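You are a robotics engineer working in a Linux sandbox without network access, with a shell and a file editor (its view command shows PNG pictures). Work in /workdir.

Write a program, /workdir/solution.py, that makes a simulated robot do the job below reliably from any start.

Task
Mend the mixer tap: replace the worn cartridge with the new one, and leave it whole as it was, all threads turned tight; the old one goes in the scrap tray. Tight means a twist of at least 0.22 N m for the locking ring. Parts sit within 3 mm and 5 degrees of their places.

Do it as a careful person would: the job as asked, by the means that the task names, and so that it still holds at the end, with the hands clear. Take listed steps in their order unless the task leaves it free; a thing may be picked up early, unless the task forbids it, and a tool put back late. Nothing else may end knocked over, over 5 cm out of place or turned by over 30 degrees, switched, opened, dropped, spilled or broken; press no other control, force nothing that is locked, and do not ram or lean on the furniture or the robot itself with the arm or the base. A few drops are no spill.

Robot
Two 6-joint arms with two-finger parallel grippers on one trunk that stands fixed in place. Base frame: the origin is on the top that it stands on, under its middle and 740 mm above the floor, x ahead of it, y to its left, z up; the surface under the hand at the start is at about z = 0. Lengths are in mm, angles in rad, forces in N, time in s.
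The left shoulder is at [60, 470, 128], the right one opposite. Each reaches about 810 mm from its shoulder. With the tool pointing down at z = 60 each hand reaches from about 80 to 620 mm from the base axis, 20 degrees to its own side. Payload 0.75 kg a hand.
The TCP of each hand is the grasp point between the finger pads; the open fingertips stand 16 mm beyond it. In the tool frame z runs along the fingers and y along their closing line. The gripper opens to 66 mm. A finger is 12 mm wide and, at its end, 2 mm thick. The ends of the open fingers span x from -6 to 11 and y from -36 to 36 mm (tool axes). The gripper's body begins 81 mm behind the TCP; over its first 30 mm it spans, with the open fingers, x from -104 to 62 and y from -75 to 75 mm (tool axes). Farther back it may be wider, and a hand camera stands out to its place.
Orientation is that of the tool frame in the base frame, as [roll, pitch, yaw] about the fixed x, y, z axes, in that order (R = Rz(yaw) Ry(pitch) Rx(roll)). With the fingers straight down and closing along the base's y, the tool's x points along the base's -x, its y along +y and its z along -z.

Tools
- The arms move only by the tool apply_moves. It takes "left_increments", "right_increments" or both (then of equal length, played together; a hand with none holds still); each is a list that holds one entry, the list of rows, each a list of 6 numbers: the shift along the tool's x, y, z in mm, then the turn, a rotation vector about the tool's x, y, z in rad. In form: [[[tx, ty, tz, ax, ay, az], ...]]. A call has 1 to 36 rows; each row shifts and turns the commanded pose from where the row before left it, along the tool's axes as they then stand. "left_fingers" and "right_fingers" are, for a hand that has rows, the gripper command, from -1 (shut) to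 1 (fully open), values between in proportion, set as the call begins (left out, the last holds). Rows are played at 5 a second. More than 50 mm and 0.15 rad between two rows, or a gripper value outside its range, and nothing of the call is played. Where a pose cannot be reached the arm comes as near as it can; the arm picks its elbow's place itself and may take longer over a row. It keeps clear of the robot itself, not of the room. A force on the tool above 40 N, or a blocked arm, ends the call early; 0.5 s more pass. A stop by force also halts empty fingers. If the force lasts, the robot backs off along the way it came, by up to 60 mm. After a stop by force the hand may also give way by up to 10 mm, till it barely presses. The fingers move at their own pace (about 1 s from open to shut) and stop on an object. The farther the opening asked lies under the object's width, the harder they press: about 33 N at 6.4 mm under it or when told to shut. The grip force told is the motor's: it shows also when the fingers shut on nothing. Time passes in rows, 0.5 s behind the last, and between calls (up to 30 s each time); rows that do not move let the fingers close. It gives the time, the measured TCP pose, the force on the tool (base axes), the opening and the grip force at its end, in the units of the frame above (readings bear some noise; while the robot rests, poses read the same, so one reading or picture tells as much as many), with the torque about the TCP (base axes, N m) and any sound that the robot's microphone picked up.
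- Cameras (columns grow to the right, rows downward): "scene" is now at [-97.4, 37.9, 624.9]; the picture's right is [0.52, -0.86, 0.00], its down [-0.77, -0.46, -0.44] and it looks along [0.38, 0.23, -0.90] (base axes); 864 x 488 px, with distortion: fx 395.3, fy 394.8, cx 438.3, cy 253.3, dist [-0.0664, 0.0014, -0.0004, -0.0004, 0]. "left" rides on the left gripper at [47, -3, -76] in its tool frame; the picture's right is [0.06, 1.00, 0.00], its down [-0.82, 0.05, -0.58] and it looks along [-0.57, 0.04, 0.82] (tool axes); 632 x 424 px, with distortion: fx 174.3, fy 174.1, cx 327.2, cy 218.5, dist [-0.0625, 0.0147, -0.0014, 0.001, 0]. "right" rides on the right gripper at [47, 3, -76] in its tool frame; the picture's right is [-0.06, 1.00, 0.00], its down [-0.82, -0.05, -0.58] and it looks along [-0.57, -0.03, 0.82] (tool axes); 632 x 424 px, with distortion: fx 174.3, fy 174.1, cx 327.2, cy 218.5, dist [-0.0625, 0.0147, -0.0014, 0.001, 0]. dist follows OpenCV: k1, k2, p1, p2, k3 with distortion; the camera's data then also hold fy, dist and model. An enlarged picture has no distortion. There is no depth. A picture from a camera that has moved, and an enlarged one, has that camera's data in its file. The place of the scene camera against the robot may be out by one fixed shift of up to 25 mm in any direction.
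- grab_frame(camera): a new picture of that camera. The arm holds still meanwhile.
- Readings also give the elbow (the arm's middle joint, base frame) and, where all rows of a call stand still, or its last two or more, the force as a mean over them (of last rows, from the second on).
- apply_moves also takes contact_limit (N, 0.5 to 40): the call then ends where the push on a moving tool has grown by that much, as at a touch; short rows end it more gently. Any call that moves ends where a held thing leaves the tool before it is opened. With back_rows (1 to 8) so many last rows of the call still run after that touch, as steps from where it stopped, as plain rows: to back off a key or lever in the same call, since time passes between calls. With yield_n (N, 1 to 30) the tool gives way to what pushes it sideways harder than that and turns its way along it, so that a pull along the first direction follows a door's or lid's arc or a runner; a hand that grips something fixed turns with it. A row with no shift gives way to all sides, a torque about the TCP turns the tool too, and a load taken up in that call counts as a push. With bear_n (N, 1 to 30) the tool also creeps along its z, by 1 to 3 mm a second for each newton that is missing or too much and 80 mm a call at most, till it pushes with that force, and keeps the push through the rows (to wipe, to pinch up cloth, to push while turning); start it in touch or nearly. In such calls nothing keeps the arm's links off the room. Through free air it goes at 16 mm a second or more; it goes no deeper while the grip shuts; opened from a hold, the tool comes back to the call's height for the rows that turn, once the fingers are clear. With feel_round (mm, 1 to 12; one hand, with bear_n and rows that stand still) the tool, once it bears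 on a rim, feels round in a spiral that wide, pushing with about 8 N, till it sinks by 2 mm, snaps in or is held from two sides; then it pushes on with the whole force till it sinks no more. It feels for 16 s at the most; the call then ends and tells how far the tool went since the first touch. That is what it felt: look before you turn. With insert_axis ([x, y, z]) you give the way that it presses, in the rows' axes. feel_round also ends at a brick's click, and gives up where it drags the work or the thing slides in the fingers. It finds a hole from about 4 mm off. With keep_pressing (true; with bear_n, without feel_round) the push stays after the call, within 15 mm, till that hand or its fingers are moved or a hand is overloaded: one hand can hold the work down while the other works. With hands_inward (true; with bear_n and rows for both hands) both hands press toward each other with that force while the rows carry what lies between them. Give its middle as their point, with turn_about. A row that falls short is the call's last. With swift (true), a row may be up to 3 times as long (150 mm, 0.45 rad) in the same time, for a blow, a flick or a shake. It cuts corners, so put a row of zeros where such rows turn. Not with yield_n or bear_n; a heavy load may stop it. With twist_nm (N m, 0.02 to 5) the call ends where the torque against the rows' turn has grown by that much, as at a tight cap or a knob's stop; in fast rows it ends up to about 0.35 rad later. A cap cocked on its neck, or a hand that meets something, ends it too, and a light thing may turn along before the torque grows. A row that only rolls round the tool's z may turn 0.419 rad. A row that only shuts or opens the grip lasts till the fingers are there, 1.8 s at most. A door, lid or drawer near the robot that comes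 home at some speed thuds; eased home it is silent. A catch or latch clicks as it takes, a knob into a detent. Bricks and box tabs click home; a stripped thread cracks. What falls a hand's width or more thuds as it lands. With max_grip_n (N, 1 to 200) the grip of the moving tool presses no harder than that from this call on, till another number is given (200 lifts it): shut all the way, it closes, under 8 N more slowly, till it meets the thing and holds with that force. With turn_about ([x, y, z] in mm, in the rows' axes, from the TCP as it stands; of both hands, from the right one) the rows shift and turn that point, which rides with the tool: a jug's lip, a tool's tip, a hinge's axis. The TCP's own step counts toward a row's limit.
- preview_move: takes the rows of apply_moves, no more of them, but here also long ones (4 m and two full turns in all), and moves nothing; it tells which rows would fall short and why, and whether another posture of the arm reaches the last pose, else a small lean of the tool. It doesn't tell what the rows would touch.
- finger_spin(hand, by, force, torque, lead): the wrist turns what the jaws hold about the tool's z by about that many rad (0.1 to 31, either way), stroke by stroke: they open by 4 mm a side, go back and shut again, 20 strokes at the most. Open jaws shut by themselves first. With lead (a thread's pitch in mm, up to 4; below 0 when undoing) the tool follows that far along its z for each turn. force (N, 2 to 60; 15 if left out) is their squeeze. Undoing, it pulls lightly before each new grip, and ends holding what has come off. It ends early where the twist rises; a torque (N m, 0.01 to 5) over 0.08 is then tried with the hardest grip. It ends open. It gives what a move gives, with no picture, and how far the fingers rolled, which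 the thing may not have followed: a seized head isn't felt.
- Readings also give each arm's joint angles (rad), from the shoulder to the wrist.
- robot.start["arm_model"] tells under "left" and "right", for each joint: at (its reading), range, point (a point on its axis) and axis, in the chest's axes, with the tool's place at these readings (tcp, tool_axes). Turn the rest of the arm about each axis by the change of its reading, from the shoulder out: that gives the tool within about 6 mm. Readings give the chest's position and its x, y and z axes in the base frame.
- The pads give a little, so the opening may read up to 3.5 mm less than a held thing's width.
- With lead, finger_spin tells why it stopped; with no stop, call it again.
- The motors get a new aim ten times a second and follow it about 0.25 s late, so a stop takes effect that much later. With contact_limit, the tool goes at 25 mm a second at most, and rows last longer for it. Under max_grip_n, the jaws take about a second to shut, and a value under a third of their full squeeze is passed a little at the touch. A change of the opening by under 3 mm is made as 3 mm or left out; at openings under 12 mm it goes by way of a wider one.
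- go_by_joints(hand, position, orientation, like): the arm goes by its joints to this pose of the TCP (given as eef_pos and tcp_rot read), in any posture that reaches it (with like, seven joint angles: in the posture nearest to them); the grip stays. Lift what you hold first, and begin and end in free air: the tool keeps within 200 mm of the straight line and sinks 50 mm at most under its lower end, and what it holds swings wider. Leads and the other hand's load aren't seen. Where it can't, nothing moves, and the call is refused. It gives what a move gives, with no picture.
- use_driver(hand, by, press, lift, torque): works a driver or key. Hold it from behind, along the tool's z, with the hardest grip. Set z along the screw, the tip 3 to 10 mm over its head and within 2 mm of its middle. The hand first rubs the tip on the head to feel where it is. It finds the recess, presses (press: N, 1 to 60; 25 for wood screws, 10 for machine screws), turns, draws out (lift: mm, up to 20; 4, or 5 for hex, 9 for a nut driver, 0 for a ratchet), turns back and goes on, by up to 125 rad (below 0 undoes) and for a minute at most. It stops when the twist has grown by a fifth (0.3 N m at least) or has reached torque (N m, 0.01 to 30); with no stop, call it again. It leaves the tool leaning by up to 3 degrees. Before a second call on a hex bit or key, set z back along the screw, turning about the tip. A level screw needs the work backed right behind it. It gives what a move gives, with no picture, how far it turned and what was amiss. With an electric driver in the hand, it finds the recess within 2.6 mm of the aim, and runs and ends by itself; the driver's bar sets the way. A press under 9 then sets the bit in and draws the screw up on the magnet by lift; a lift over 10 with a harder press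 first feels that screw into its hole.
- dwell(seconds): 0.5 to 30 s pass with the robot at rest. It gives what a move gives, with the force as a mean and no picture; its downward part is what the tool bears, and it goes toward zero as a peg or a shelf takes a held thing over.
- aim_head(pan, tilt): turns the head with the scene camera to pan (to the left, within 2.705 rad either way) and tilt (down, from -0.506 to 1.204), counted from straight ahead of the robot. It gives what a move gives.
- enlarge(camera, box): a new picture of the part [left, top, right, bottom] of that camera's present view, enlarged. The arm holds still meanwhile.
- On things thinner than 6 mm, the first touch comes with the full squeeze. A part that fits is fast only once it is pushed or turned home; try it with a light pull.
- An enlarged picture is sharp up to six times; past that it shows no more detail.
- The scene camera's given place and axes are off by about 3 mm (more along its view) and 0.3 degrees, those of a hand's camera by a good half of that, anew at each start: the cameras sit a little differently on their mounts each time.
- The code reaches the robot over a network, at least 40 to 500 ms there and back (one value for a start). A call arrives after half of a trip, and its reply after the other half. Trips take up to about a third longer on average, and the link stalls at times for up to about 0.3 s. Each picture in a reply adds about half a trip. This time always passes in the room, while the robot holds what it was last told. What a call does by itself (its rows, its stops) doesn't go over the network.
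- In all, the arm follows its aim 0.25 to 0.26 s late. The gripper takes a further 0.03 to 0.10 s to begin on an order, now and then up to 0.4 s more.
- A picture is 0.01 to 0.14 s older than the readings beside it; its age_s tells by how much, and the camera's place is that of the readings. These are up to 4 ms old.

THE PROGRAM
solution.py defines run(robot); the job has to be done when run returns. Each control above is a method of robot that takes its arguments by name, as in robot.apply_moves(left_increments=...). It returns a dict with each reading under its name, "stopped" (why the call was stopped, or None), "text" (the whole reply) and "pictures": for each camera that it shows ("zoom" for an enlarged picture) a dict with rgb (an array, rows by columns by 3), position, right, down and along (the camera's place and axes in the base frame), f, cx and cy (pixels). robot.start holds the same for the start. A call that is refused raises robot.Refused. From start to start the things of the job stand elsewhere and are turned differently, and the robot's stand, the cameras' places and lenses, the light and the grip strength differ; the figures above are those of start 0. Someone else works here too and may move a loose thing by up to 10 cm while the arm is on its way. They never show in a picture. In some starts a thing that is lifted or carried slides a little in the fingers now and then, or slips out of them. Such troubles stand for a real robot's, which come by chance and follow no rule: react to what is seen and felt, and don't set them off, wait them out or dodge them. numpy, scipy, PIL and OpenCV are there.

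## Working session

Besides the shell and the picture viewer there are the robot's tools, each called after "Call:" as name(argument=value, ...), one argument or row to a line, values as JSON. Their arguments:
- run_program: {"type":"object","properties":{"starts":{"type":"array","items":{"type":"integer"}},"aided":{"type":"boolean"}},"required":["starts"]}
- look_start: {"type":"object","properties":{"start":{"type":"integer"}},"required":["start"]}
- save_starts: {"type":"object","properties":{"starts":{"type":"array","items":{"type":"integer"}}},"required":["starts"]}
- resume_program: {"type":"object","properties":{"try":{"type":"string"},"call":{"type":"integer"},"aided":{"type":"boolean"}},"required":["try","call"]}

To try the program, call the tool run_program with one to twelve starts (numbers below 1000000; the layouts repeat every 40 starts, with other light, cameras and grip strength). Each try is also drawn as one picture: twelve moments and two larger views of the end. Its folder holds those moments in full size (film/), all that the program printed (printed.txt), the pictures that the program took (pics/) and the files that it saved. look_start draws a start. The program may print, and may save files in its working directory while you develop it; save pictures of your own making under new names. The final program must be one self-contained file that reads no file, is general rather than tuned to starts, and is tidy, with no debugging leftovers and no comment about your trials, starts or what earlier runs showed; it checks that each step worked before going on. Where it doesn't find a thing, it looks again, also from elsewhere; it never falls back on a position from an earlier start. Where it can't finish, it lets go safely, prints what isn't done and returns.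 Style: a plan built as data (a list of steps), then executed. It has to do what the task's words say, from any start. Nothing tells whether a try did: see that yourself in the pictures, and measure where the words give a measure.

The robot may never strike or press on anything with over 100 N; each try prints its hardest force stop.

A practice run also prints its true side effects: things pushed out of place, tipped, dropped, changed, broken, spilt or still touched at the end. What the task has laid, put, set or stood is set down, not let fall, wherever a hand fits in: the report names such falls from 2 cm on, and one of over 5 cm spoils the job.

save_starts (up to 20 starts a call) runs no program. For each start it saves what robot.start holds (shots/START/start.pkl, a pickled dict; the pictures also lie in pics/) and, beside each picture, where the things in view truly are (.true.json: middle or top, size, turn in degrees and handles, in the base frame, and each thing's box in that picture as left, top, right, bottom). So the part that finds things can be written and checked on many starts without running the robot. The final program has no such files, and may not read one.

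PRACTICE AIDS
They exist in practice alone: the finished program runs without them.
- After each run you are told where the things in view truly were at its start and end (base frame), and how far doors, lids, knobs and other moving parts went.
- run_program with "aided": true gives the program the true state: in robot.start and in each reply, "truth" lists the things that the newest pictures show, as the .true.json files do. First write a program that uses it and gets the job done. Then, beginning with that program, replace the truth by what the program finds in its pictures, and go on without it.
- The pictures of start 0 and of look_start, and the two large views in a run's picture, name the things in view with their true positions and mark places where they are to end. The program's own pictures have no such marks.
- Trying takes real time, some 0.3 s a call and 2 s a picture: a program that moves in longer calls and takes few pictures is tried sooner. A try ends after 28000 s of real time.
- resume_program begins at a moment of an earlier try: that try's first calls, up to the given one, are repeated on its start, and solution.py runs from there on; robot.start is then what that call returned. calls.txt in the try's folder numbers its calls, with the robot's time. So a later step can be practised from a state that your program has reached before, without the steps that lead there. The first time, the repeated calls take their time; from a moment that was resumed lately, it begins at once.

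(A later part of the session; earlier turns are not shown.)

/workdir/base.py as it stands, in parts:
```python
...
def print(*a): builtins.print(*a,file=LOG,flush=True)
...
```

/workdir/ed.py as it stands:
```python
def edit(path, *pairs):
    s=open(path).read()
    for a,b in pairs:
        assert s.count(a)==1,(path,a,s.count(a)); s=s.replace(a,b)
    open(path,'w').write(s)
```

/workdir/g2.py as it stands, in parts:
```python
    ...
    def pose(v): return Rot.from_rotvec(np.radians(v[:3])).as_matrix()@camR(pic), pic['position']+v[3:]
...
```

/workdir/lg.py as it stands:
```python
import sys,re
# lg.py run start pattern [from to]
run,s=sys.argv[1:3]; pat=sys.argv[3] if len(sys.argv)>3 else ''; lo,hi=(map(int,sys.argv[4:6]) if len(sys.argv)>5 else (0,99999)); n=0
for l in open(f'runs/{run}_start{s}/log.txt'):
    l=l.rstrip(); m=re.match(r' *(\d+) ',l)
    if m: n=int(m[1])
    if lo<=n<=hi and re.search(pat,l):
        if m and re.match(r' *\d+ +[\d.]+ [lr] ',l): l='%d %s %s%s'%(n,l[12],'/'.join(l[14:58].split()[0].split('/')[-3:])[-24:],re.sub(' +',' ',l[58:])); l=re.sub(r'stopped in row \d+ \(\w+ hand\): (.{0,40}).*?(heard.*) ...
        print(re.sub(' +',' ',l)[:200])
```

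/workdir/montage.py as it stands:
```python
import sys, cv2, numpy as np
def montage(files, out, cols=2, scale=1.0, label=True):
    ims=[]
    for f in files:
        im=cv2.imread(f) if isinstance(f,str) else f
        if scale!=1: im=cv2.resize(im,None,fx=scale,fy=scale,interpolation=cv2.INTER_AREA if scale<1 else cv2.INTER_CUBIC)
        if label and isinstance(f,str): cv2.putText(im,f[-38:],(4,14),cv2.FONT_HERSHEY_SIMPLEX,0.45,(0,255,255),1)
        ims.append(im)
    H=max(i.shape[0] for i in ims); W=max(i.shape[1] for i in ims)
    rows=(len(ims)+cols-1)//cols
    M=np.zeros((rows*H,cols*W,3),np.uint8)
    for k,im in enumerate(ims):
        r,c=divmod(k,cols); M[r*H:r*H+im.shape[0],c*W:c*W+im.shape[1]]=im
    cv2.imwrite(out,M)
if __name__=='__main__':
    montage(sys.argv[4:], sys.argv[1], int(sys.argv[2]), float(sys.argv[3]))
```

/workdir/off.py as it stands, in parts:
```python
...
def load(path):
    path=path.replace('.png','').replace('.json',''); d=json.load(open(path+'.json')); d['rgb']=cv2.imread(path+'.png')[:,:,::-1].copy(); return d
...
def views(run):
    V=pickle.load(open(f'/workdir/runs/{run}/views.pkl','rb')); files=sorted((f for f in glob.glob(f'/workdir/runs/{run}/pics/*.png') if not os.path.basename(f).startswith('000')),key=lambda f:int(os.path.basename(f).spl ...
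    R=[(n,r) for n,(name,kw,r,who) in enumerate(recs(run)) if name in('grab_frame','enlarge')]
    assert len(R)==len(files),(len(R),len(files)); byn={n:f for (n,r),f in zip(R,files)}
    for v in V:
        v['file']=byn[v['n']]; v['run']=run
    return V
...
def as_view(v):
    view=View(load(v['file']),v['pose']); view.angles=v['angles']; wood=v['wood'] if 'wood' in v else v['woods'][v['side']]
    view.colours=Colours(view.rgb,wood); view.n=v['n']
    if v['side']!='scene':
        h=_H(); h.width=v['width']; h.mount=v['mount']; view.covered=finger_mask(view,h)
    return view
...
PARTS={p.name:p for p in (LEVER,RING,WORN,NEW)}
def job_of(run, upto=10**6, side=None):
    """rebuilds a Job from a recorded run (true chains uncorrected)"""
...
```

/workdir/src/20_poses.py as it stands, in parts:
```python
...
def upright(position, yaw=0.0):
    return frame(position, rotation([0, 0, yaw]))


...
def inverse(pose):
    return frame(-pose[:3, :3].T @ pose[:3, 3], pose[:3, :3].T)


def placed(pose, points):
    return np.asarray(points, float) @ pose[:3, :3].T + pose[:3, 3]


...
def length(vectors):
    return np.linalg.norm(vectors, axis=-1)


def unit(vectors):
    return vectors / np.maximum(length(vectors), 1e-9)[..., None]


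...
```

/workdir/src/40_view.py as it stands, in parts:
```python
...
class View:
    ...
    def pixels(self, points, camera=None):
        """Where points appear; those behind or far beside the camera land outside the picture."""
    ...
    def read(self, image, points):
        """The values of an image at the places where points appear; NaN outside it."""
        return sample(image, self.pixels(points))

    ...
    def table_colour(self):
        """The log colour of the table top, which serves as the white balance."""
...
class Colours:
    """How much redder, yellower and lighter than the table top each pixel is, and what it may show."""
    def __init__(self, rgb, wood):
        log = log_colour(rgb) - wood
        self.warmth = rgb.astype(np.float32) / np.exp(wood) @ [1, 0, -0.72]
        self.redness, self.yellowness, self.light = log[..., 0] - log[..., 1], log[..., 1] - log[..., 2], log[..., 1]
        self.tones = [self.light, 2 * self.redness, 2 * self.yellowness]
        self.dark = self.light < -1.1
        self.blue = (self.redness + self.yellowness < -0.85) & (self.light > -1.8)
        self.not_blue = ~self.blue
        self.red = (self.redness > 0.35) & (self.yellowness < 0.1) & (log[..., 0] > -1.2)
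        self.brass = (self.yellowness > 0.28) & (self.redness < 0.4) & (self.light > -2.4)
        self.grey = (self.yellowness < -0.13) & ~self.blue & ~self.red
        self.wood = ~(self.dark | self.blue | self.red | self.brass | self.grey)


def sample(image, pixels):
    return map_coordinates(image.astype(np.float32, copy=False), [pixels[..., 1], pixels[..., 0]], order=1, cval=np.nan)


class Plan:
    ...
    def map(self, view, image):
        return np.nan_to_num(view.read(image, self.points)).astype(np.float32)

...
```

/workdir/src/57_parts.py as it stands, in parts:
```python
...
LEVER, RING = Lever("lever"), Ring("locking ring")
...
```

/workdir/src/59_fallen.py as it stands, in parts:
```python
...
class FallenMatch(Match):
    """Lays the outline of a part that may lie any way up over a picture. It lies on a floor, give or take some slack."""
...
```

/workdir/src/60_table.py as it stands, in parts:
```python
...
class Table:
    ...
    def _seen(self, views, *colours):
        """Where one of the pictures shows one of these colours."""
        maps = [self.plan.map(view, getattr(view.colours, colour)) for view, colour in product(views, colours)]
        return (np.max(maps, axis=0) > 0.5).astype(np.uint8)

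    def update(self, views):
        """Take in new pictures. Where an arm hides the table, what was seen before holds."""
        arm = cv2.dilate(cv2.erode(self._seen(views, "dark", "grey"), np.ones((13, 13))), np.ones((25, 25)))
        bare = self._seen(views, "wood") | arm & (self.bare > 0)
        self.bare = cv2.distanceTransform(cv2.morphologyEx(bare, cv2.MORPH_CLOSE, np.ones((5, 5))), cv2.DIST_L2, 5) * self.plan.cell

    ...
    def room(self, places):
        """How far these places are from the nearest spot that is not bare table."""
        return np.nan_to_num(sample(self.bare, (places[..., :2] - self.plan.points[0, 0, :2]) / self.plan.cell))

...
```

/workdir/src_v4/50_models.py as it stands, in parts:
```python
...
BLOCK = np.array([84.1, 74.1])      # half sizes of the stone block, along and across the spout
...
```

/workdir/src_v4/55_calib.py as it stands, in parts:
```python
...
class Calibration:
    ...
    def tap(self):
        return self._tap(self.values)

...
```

View /workdir/v/h.png

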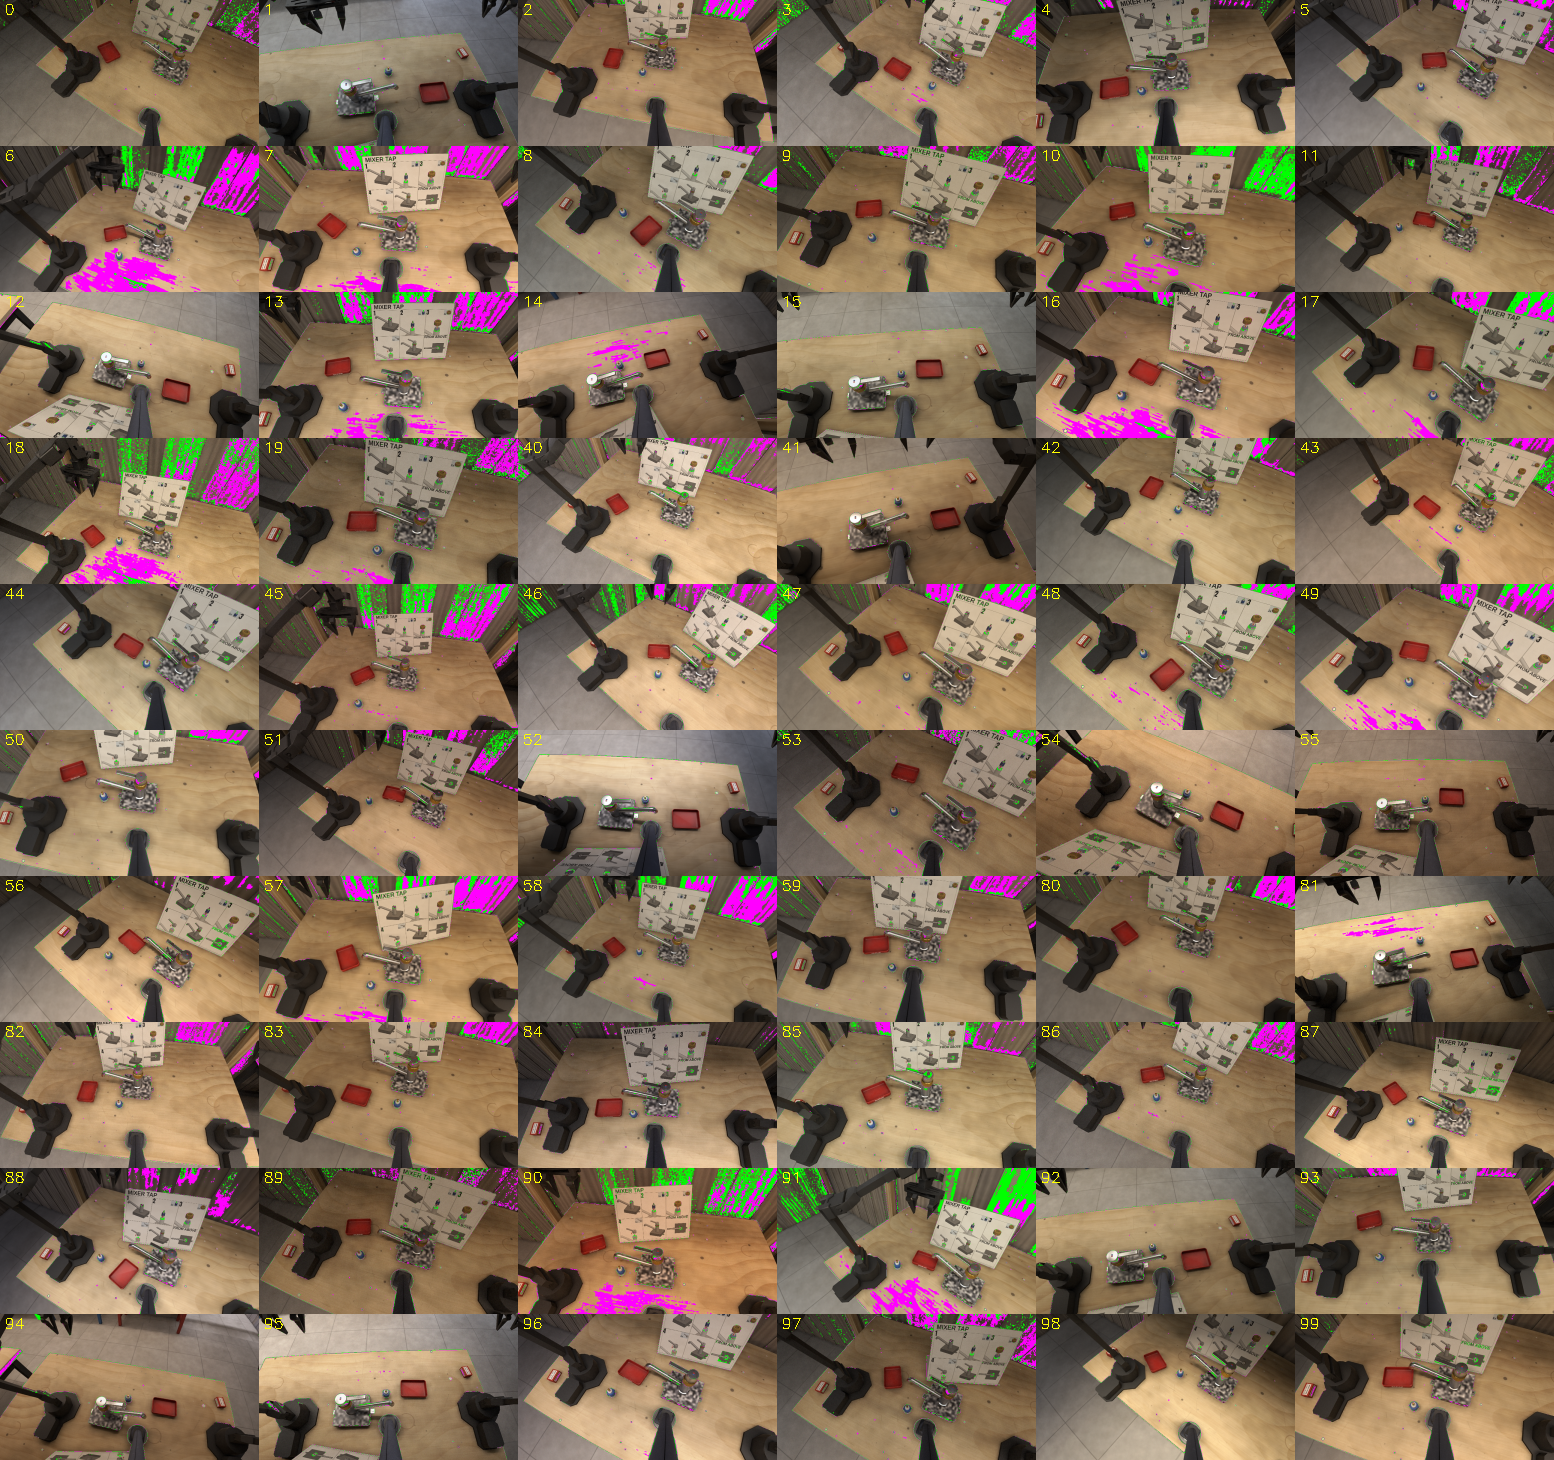

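```bash
cd /workdir && cat > t1.py <<'E'
from off import *
for d in sorted(glob.glob('runs/02[78]_*')):
    run=os.path.basename(d)
    try: job=job_of(run,40)
    except Exception as e: print(run,'skip'); continue
    lf=[v['truth'].get('leaflet') for v in views(run) if 'leaflet' in v['truth']][0]
    L=upright([*lf['centre'][:2],0],np.radians(lf['yaw']))
    sgn=np.sign((L[:2,1]@(L[:2,3]-job.tap[:2,3])))
    board=placed(L,[[x,sgn*(-90+t*0.5),t] for x in range(-190,191,10) for t in range(15,200,10)])
    P=job.table.plan.points.reshape(-1,3); loc=placed(inverse(L),P)
    ok=(P[:,0]>-20)&(P[:,0]<400)&(abs(P[:,1])<400)&(length(P[:,:2]-[40,470])>170)&(length(P[:,:2]-[40,-470])>170)&(length(P[:,:2])>70)&(length(P-job.tap[:3,3])>190)&~((abs(loc[:,0])<300)&(sgn*loc[:,1]>-110))&(job.table.room(P)>25)
    out=[]; wood=job.table.first[0].table_colour(); old=views(run)[0]['wood']
    for v in job.table.first:
        c=Colours(v.rgb,wood); s=c.yellowness+c.redness; y=c.yellowness
        b=v.read(s,board); w=v.read(s,P[ok]); by=v.read(y,board); wy=v.read(y,P[ok])
        out.append('%5.2f/%5.2f y %5.2f/%5.2f'%(np.nanpercentile(b,80) if np.isfinite(b).sum()>30 else np.nan,np.nanpercentile(w,2),np.nanpercentile(by,80) if np.isfinite(b).sum()>30 else np.nan,np.nanpercentile(wy,2)))
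    print(run,' | '.join(out), wood-old)
E
python3 t1.py
```

```text
027_start166 -0.29/-0.09 y -0.19/-0.05 | -0.28/-0.09 y -0.19/-0.04 | -0.30/-0.10 y -0.19/-0.05 [-0.05 -0.07 -0.07]
027_start167 -0.25/-0.21 y -0.18/-0.16 | -0.26/-0.39 y -0.18/-0.27 | -0.25/-0.49 y -0.18/-0.36 [-0.02 -0.02 -0.03]
027_start168 -0.31/-0.07 y -0.20/-0.04 | -0.30/-0.07 y -0.19/-0.05 | -0.31/-0.07 y -0.20/-0.05 [ 0.01 -0.   -0.01]
027_start169 -0.30/-0.09 y -0.19/-0.07 | -0.29/-0.50 y -0.20/-0.35 | -0.30/-0.26 y -0.20/-0.19 [-0.07 -0.09 -0.1 ]
027_start170 -0.20/-0.13 y -0.13/-0.10 | -0.20/-0.38 y -0.13/-0.24 | -0.19/-0.44 y -0.13/-0.31 [0. 0. 0.]
027_start171 -0.27/-0.08 y -0.19/-0.05 | -0.25/-0.08 y -0.18/-0.06 | -0.26/-0.08 y -0.19/-0.05 [-0.06 -0.07 -0.08]
027_start172 -0.24/-0.06 y -0.16/-0.03 | -0.27/-0.07 y -0.18/-0.04 | -0.26/-0.31 y -0.17/-0.21 [-0.03 -0.04 -0.05]
027_start173 -0.21/-0.05 y -0.15/-0.03 | -0.20/-0.39 y -0.14/-0.26 | -0.21/-0.11 y -0.15/-0.08 [-0.06 -0.07 -0.08]
028_start174  0.01/-0.07 y -0.01/-0.05 | -0.24/-0.07 y -0.16/-0.04 | -0.24/-0.10 y -0.16/-0.08 [-0.08 -0.09 -0.1 ]
028_start175 -0.22/-0.08 y -0.16/-0.05 |   nan/-0.07 y   nan/-0.05 | -0.24/-0.35 y -0.17/-0.25 [-0.13 -0.14 -0.16]
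028_start176 -0.26/-0.06 y -0.17/-0.03 | -0.26/-0.34 y -0.17/-0.24 | -0.27/-0.08 y -0.18/-0.07 [-0.07 -0.08 -0.1 ]
028_start177 -0.29/-0.08 y -0.19/-0.05 | -0.28/-0.49 y -0.19/-0.33 | -0.28/-0.21 y -0.19/-0.17 [-0.03 -0.05 -0.06]
028_start178 skip
028_start179 -0.28/-0.22 y -0.18/-0.15 | -0.27/-0.52 y -0.18/-0.38 | -0.28/-0.55 y -0.18/-0.40 [-0.03 -0.04 -0.05]
028_start98 -0.21/-0.05 y -0.16/-0.03 | -0.19/-0.07 y -0.15/-0.03 | -0.22/-0.06 y -0.17/-0.03 [0.01 0.01 0.01]
028_start99 -0.25/-0.13 y -0.18/-0.10 | -0.25/-0.06 y -0.18/-0.04 | -0.25/-0.55 y -0.18/-0.40 [-0.04 -0.05 -0.07]
```

```bash
cd /workdir && cp -r src src_v5 && python3 - <<'E'
from ed import edit
edit('src/40_view.py',("""        self.wood = ~(self.dark | self.blue | self.red | self.brass | self.grey)
""","""        self.wood = ~(self.dark | self.blue | self.red | self.brass | self.grey)
        self.bare = self.wood & (cv2.blur(self.redness + self.yellowness, (3, 3)) > -0.14)      # paper is paler
"""))
edit('src/60_table.py',('bare = self._seen(views, "wood")','bare = self._seen(views, "bare")'))
E
cat > t1.py <<'E'
from off import *
def heights(table,unknown,views):
    plan=table.plan; points=plan.points
    def hid(places): return np.nan_to_num(sample(unknown,(places[...,:2]-points[0,0,:2])/plan.cell),nan=1)>0.5
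    eyes=[v.pose[:3,3] for v in views]; front=unit((eyes[0]-points)*[1,1,0]); possible=unknown>0; H=np.zeros(unknown.shape)
    for h in range(15,271,15):
        possible=possible&hid(points+front*h/2.75)&np.any([hid(eye+(points-eye)*eye[2]/(eye[2]-h)) for eye in eyes],axis=0)
        H+=15*possible
    return H
ims=[]
for run in ('028_start99','028_start98','027_start173','028_start174','027_start170','028_start179'):
    job=job_of(run,40); t=job.table
    low = cv2.dilate(t._seen(t.first, "red", "blue"), np.ones((7, 7)))
    near_tap = np.all(np.abs(placed(inverse(job.tap), t.plan.points)[..., :2]) < BLOCK + 30, axis=2)
    regions = cv2.connectedComponents(low | (t.bare > 0) | near_tap)[1]
    unknown = (regions != regions[near_tap][0]).astype(np.uint8)
    old=np.minimum(2.75 * cv2.distanceTransform(unknown, cv2.DIST_L2, 5) * 5, 270); new=heights(t,unknown,t.first)
    lf=[v['truth'].get('leaflet') for v in views(run) if 'leaflet' in v['truth']][0]
    row=[]
    for H in (old,new):
        c=cv2.applyColorMap((H/270*255).astype(np.uint8),cv2.COLORMAP_JET); c[unknown==0]=255; c[(unknown==0)&(t.bare==0)]=180; c=cv2.resize(c,None,fx=1.5,fy=1.5,interpolation=0)
        P=lambda p:((np.array(p)[...,:2]-t.plan.points[0,0,:2])/5*1.5).astype(np.int32)
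        cv2.polylines(c,[P(placed(upright(lf['centre'],np.radians(lf['yaw'])),[[210,96,0],[-210,96,0],[-210,-96,0],[210,-96,0]]))],True,(0,0,0),1)
        cv2.circle(c,P(job.tap[:3,3]).tolist(),4,(0,0,0),-1)
        row.append(c.transpose(1,0,2)[::-1,::-1])
    ims.append(np.hstack(row))
cv2.imwrite('v/h.png',np.vstack([np.hstack(ims[k:k+2]) for k in (0,2,4)]))
E
python3 t1.py
```

```text
(no output)
```

View /workdir/v/h.png

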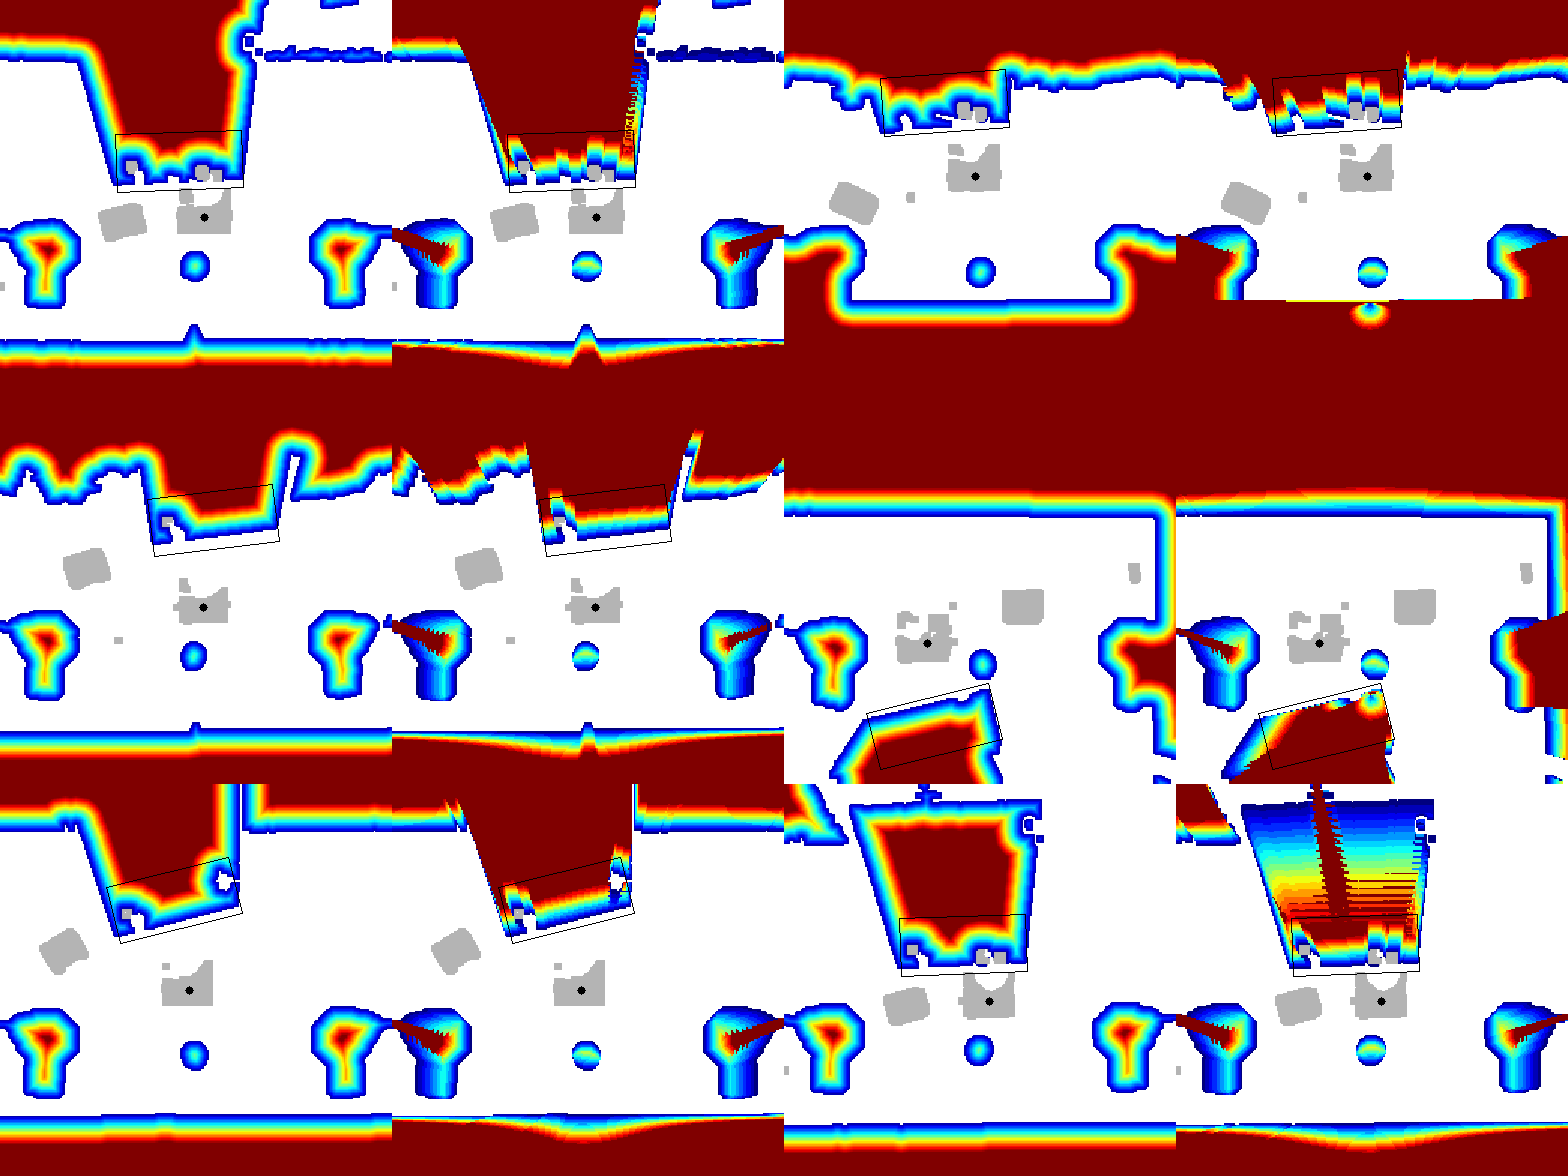

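```bash
cd /workdir && for s in 174 175 179; do echo == $s; python3 lg.py 028 $s 'TROUBLE|NO GRIP|preview|DROP' | cut -c1-190 | awk '{k=$2 $3 $4; if (k==p) c++; else {if (c) print "  ..." c; c=0; print}; p=k}' | head -40; done
```

```text
== 174
DROP lever [186.33 274.23 0. ] 252.0 0.22194421477282994
 121 TROUBLE recover/stand_up: the lever has fallen where it cannot be seen or reached
 preview: right hand would fall short: row 21, 22, 23, 24, 25, 26, 27 (row 21: the arm would meet the robot's body; short by 205.0 mm and 0.332 rad; no clear posture reaches the last pose fr
 165 TROUBLE recover/stand_up/see_fallen/travel/route: the right arm cannot reach there
DROP locking ring [320. 430. 0.] 168.24217726993567 0.20638391954079702
DROP worn cartridge [335.8 170.66 0. ] 172.2199313201124 0.4860584062335027
DROP new cartridge [199.86 214.65 0. ] 252.0 0.09410349391590643
 478 NO GRIP [182. 251. 20.] most 3.1 (0.1 s)
 511 TROUBLE recover/stand_up/see_fallen/travel/route: the right arm cannot reach there
 527 NO GRIP [182. 252. 20.] most 3.1 (0.1 s)
 560 TROUBLE recover/stand_up/see_fallen/travel/route: the right arm cannot reach there
== 175
DROP lever [179.15 158.74 0. ] 252.0 0.22951714604696255
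 88 TROUBLE recover/stand_up/see_fallen/travel/route: the right arm cannot reach there
  ...1
DROP locking ring [360. 330. 0.] 176.17783369908432 0.47920033222173114
DROP worn cartridge [ 69.02 170.12 0. ] 232.0 0.1
 244 TROUBLE recover/stand_up/see_fallen/travel/route: the right arm cannot reach there
  ...1
DROP new cartridge [188.72 182.73 0. ] 252.0 0.10136057821125535
 332 NO GRIP [181. 213. 17.] most 3.1 (0.1 s)
 345 TROUBLE recover/stand_up/see_fallen/travel/route: the right arm cannot reach there
 361 NO GRIP [180. 212. 19.] most 3.1 (0.1 s)
 374 TROUBLE recover/stand_up/see_fallen/travel/route: the right arm cannot reach there
== 179
DROP lever [62.89 82.07 0. ] 252.0 0.21005044620203622
 83 NO GRIP [85. 25. 38.] most 3.1 (0.2 s)
 145 NO GRIP [78. 28. 45.] most 3.1 (0.2 s)
 158 NO GRIP [72. 44. 41.] most 3.1 (0.1 s)
 207 TROUBLE recover/stand_up: the lever has fallen where it cannot be seen or reached
 226 NO GRIP [86. 24. 38.] most 3.1 (0.3 s)
 286 NO GRIP [82. 30. 46.] most 3.1 (0.2 s)
 311 NO GRIP [81. 25. 45.] most 3.1 (0.2 s)
 349 TROUBLE recover/stand_up: the lever has fallen where it cannot be seen or reached
DROP locking ring [ 38.34 104.62 0. ] 252.0 0.17796152656412872
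 460 NO GRIP [ 37. 106. 23.] most 3.1 (0.2 s)
  ...3
 522 TROUBLE recover/stand_up: the locking ring has fallen where it cannot be seen or reached
 576 NO GRIP [ 37. 106. 24.] most 3.1 (0.2 s)
 579 TROUBLE recover/stand_up/see_fallen/travel/route: the right arm cannot reach there
DROP worn cartridge [-100. 250. 0.] 216.32710984652738 0.423550973213386
 701 TROUBLE drop/fetch: the new cartridge cannot be picked up
```

```bash
cd /workdir && cat > t1.py <<'E'
from off import *
rows=[]
for d in sorted(glob.glob('runs/02[78]_*')):
    run=os.path.basename(d)
    if not os.path.exists(d+'/matches.pkl'): continue
    V={v['n']:v for v in views(run)}
    for m in pickle.load(open(d+'/matches.pkl','rb')):
        if m['kind']=='fallen' and m['share']>0.25 and len(m['rec'])<=3:
            part=PARTS[m['part']]; n,place,reach=m['rec'][-1]; view=as_view(V[n]); fm=FallenMatch(view,part,place[2]-18,m['slack'])
            err=length((placed(m['pose'], [38, 0, 22.5] if part is LEVER else [0, 0, part.height / 2]) - m['true'])[:2])
            sh={c:getattr(view.colours,c)[tuple(np.clip(view.pixels(placed(m['pose'],p)).astype(int),0,view.size-1).T[::-1])].mean().round(2) for c,p in part.cores.items()}
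            rows.append((m['part'],err>25,round(m['share'],2),list(map(float,sh.values())),run[-3:],n))
for k in sorted(set(r[:2] for r in rows)):
    print(k,' '.join('%.2f%s'%(r[2],r[3]) for r in sorted((r for r in rows if r[:2]==k),key=lambda r:min(r[3]))[:14]))
E
python3 t1.py
```

```text
('lever', np.False_) 0.44[0.38] 0.44[0.46] 0.47[0.59] 0.48[0.62] 0.50[0.7] 0.49[0.7] 0.43[0.84] 0.26[0.86] 0.46[0.92] 0.59[0.92] 0.30[0.92] 0.41[0.95] 0.45[0.95] 0.57[0.95]
('lever', np.True_) 0.40[0.03] 0.31[0.03] 0.32[0.14] 0.32[0.24] 0.31[0.41] 0.35[0.43] 0.37[0.43] 0.39[0.57] 0.41[0.59] 0.31[0.59] 0.40[0.59] 0.27[0.95] 0.30[0.97] 0.55[0.97]
('locking ring', np.False_) 0.51[0.17] 0.72[0.56] 0.46[0.56] 0.71[0.67] 0.87[0.78] 0.71[0.78] 0.73[0.83] 0.62[0.94] 0.61[0.94] 0.76[1.0] 0.64[1.0] 0.78[1.0] 0.80[1.0] 0.74[1.0]
('locking ring', np.True_) 0.77[1.0] 0.80[1.0]
('new cartridge', np.False_) 0.57[0.27, 1.0] 0.61[0.36, 1.0] 0.63[0.36, 1.0] 0.61[0.36, 1.0] 0.60[0.36, 1.0] 0.59[0.45, 1.0] 0.58[0.45, 1.0] 0.59[0.45, 1.0] 0.58[0.45, 1.0] 0.64[0.55, 1.0] 0.60[0.82, 1.0] 0.67[1.0, 1.0] 0.64[1.0, 1.0] 0.69[1.0, 1.0]
('worn cartridge', np.False_) 0.54[1.0, 0.0] 0.45[1.0, 0.33] 0.54[1.0, 0.5] 0.52[1.0, 0.67] 0.56[1.0, 0.83] 0.50[1.0, 1.0] 0.55[1.0, 1.0] 0.50[1.0, 1.0] 0.53[1.0, 1.0] 0.56[1.0, 1.0] 0.51[1.0, 1.0] 0.53[1.0, 1.0] 0.53[1.0, 1.0] 0.53[1.0, 1.0]
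('worn cartridge', np.True_) 0.61[0.82, 1.0] 0.25[0.91, 0.83]
```

```bash
cd /workdir && grep -l "no room" runs/02[78]*/log.txt; grep -h -B12 "no room" runs/02[78]*/log.txt | grep -E "SEEN|GRIP|room|preview" | cut -c1-200 | head -30; python3 lg.py 028 99 'out of reach|TROUBLE|GRIP|SEEN[45]' | cut -c1-200 | head -20
```

```text
runs/028_start99/log.txt
 340        TROUBLE recover/stand_up/turn_over/put_aside: there is no room for the worn cartridge
 598        TROUBLE recover/stand_up/turn_over/put_aside: there is no room for the worn cartridge
 89 GRIP slant 43 side 2 swing 138 lean 90 height 22.9 q [ 1.88 -0.24 2.78 1.41 0.65 0.92]
 92 SEEN4 left lever near [-133. 306. 18.] score 0.64 at [-125. 288. 39.] tilt 176 low -4.3 err [-4. -4. 0.] TRUE [-136. 326. 16.] 174 (1 s)
95 l turn_over/settle/nudge p -92.5 295.5 65.4 tilt42.8 q6 1.13 F 2.8 -1.9 6.2 tw 0.09 w 66.0 out of reach
 95 TROUBLE recover/stand_up/turn_over/settle: the left hand met something
96 l free_hands/press p -92.9 296.2 65.3 tilt42.8 q6 1.14 F 3.8 0.6 4.3 tw 0.07 w 66.0 out of reach
97 l free_hands/fingers p -92.9 296.3 65.1 tilt42.8 q6 1.14 F 3.1 1.0 3.9 tw 0.01 w 66.0 out of reach
 119 GRIP slant 43 side 2 swing 138 lean 90 height 21.9 q [ 1.87 -0.22 2.78 1.43 0.66 0.89]
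 122 SEEN4 left lever near [-133. 306. 18.] score 0.68 at [-123. 287. 41.] tilt 178 low -1.8 err [-3. -4. 2.] TRUE [-136. 326. 16.] 174 (1 s)
124 l turn_over/settle/nudge p -88.4 294.8 71.7 tilt43.8 q6 1.15 F 3.6 -2.0 6.7 tw 0.04 w 66.0 out of reach
 124 TROUBLE recover/stand_up/turn_over/settle: the left hand met something
 311 GRIP slant 3 side 1 swing 92 lean 90 height 7.4 q [ 1.04 -0.21 2.59 0.07 0.78 1.55]
 315 SEEN4 right worn cartridge near [ 145. -288. 18.] score 0.44 at [ 163. -306. 14.] tilt 89 low -3.6 err [-12. 6. -4.] TRUE [ 146. -294. 18.] 90 (1 s)
 340 TROUBLE recover/stand_up/turn_over/put_aside: there is no room for the worn cartridge
 349 NO GRIP [ 300. -270. 18.] most 1.0 (0.1 s)
 350 NO GRIP [ 300. -270. 18.] most 1.0 (0.1 s)
 351 NO GRIP [ 300. -270. 18.] most 1.0 (0.1 s)
 352 NO GRIP [ 280. -250. 18.] most 1.0 (0.1 s)
 353 NO GRIP [ 280. -250. 18.] most 1.0 (0.1 s)
 354 NO GRIP [ 280. -250. 18.] most 1.0 (0.1 s)
 355 NO GRIP [ 320. -270. 18.] most 1.0 (0.1 s)Exception ignored on flushing sys.stdout:
BrokenPipeError: [Errno 32] Broken pipe
```

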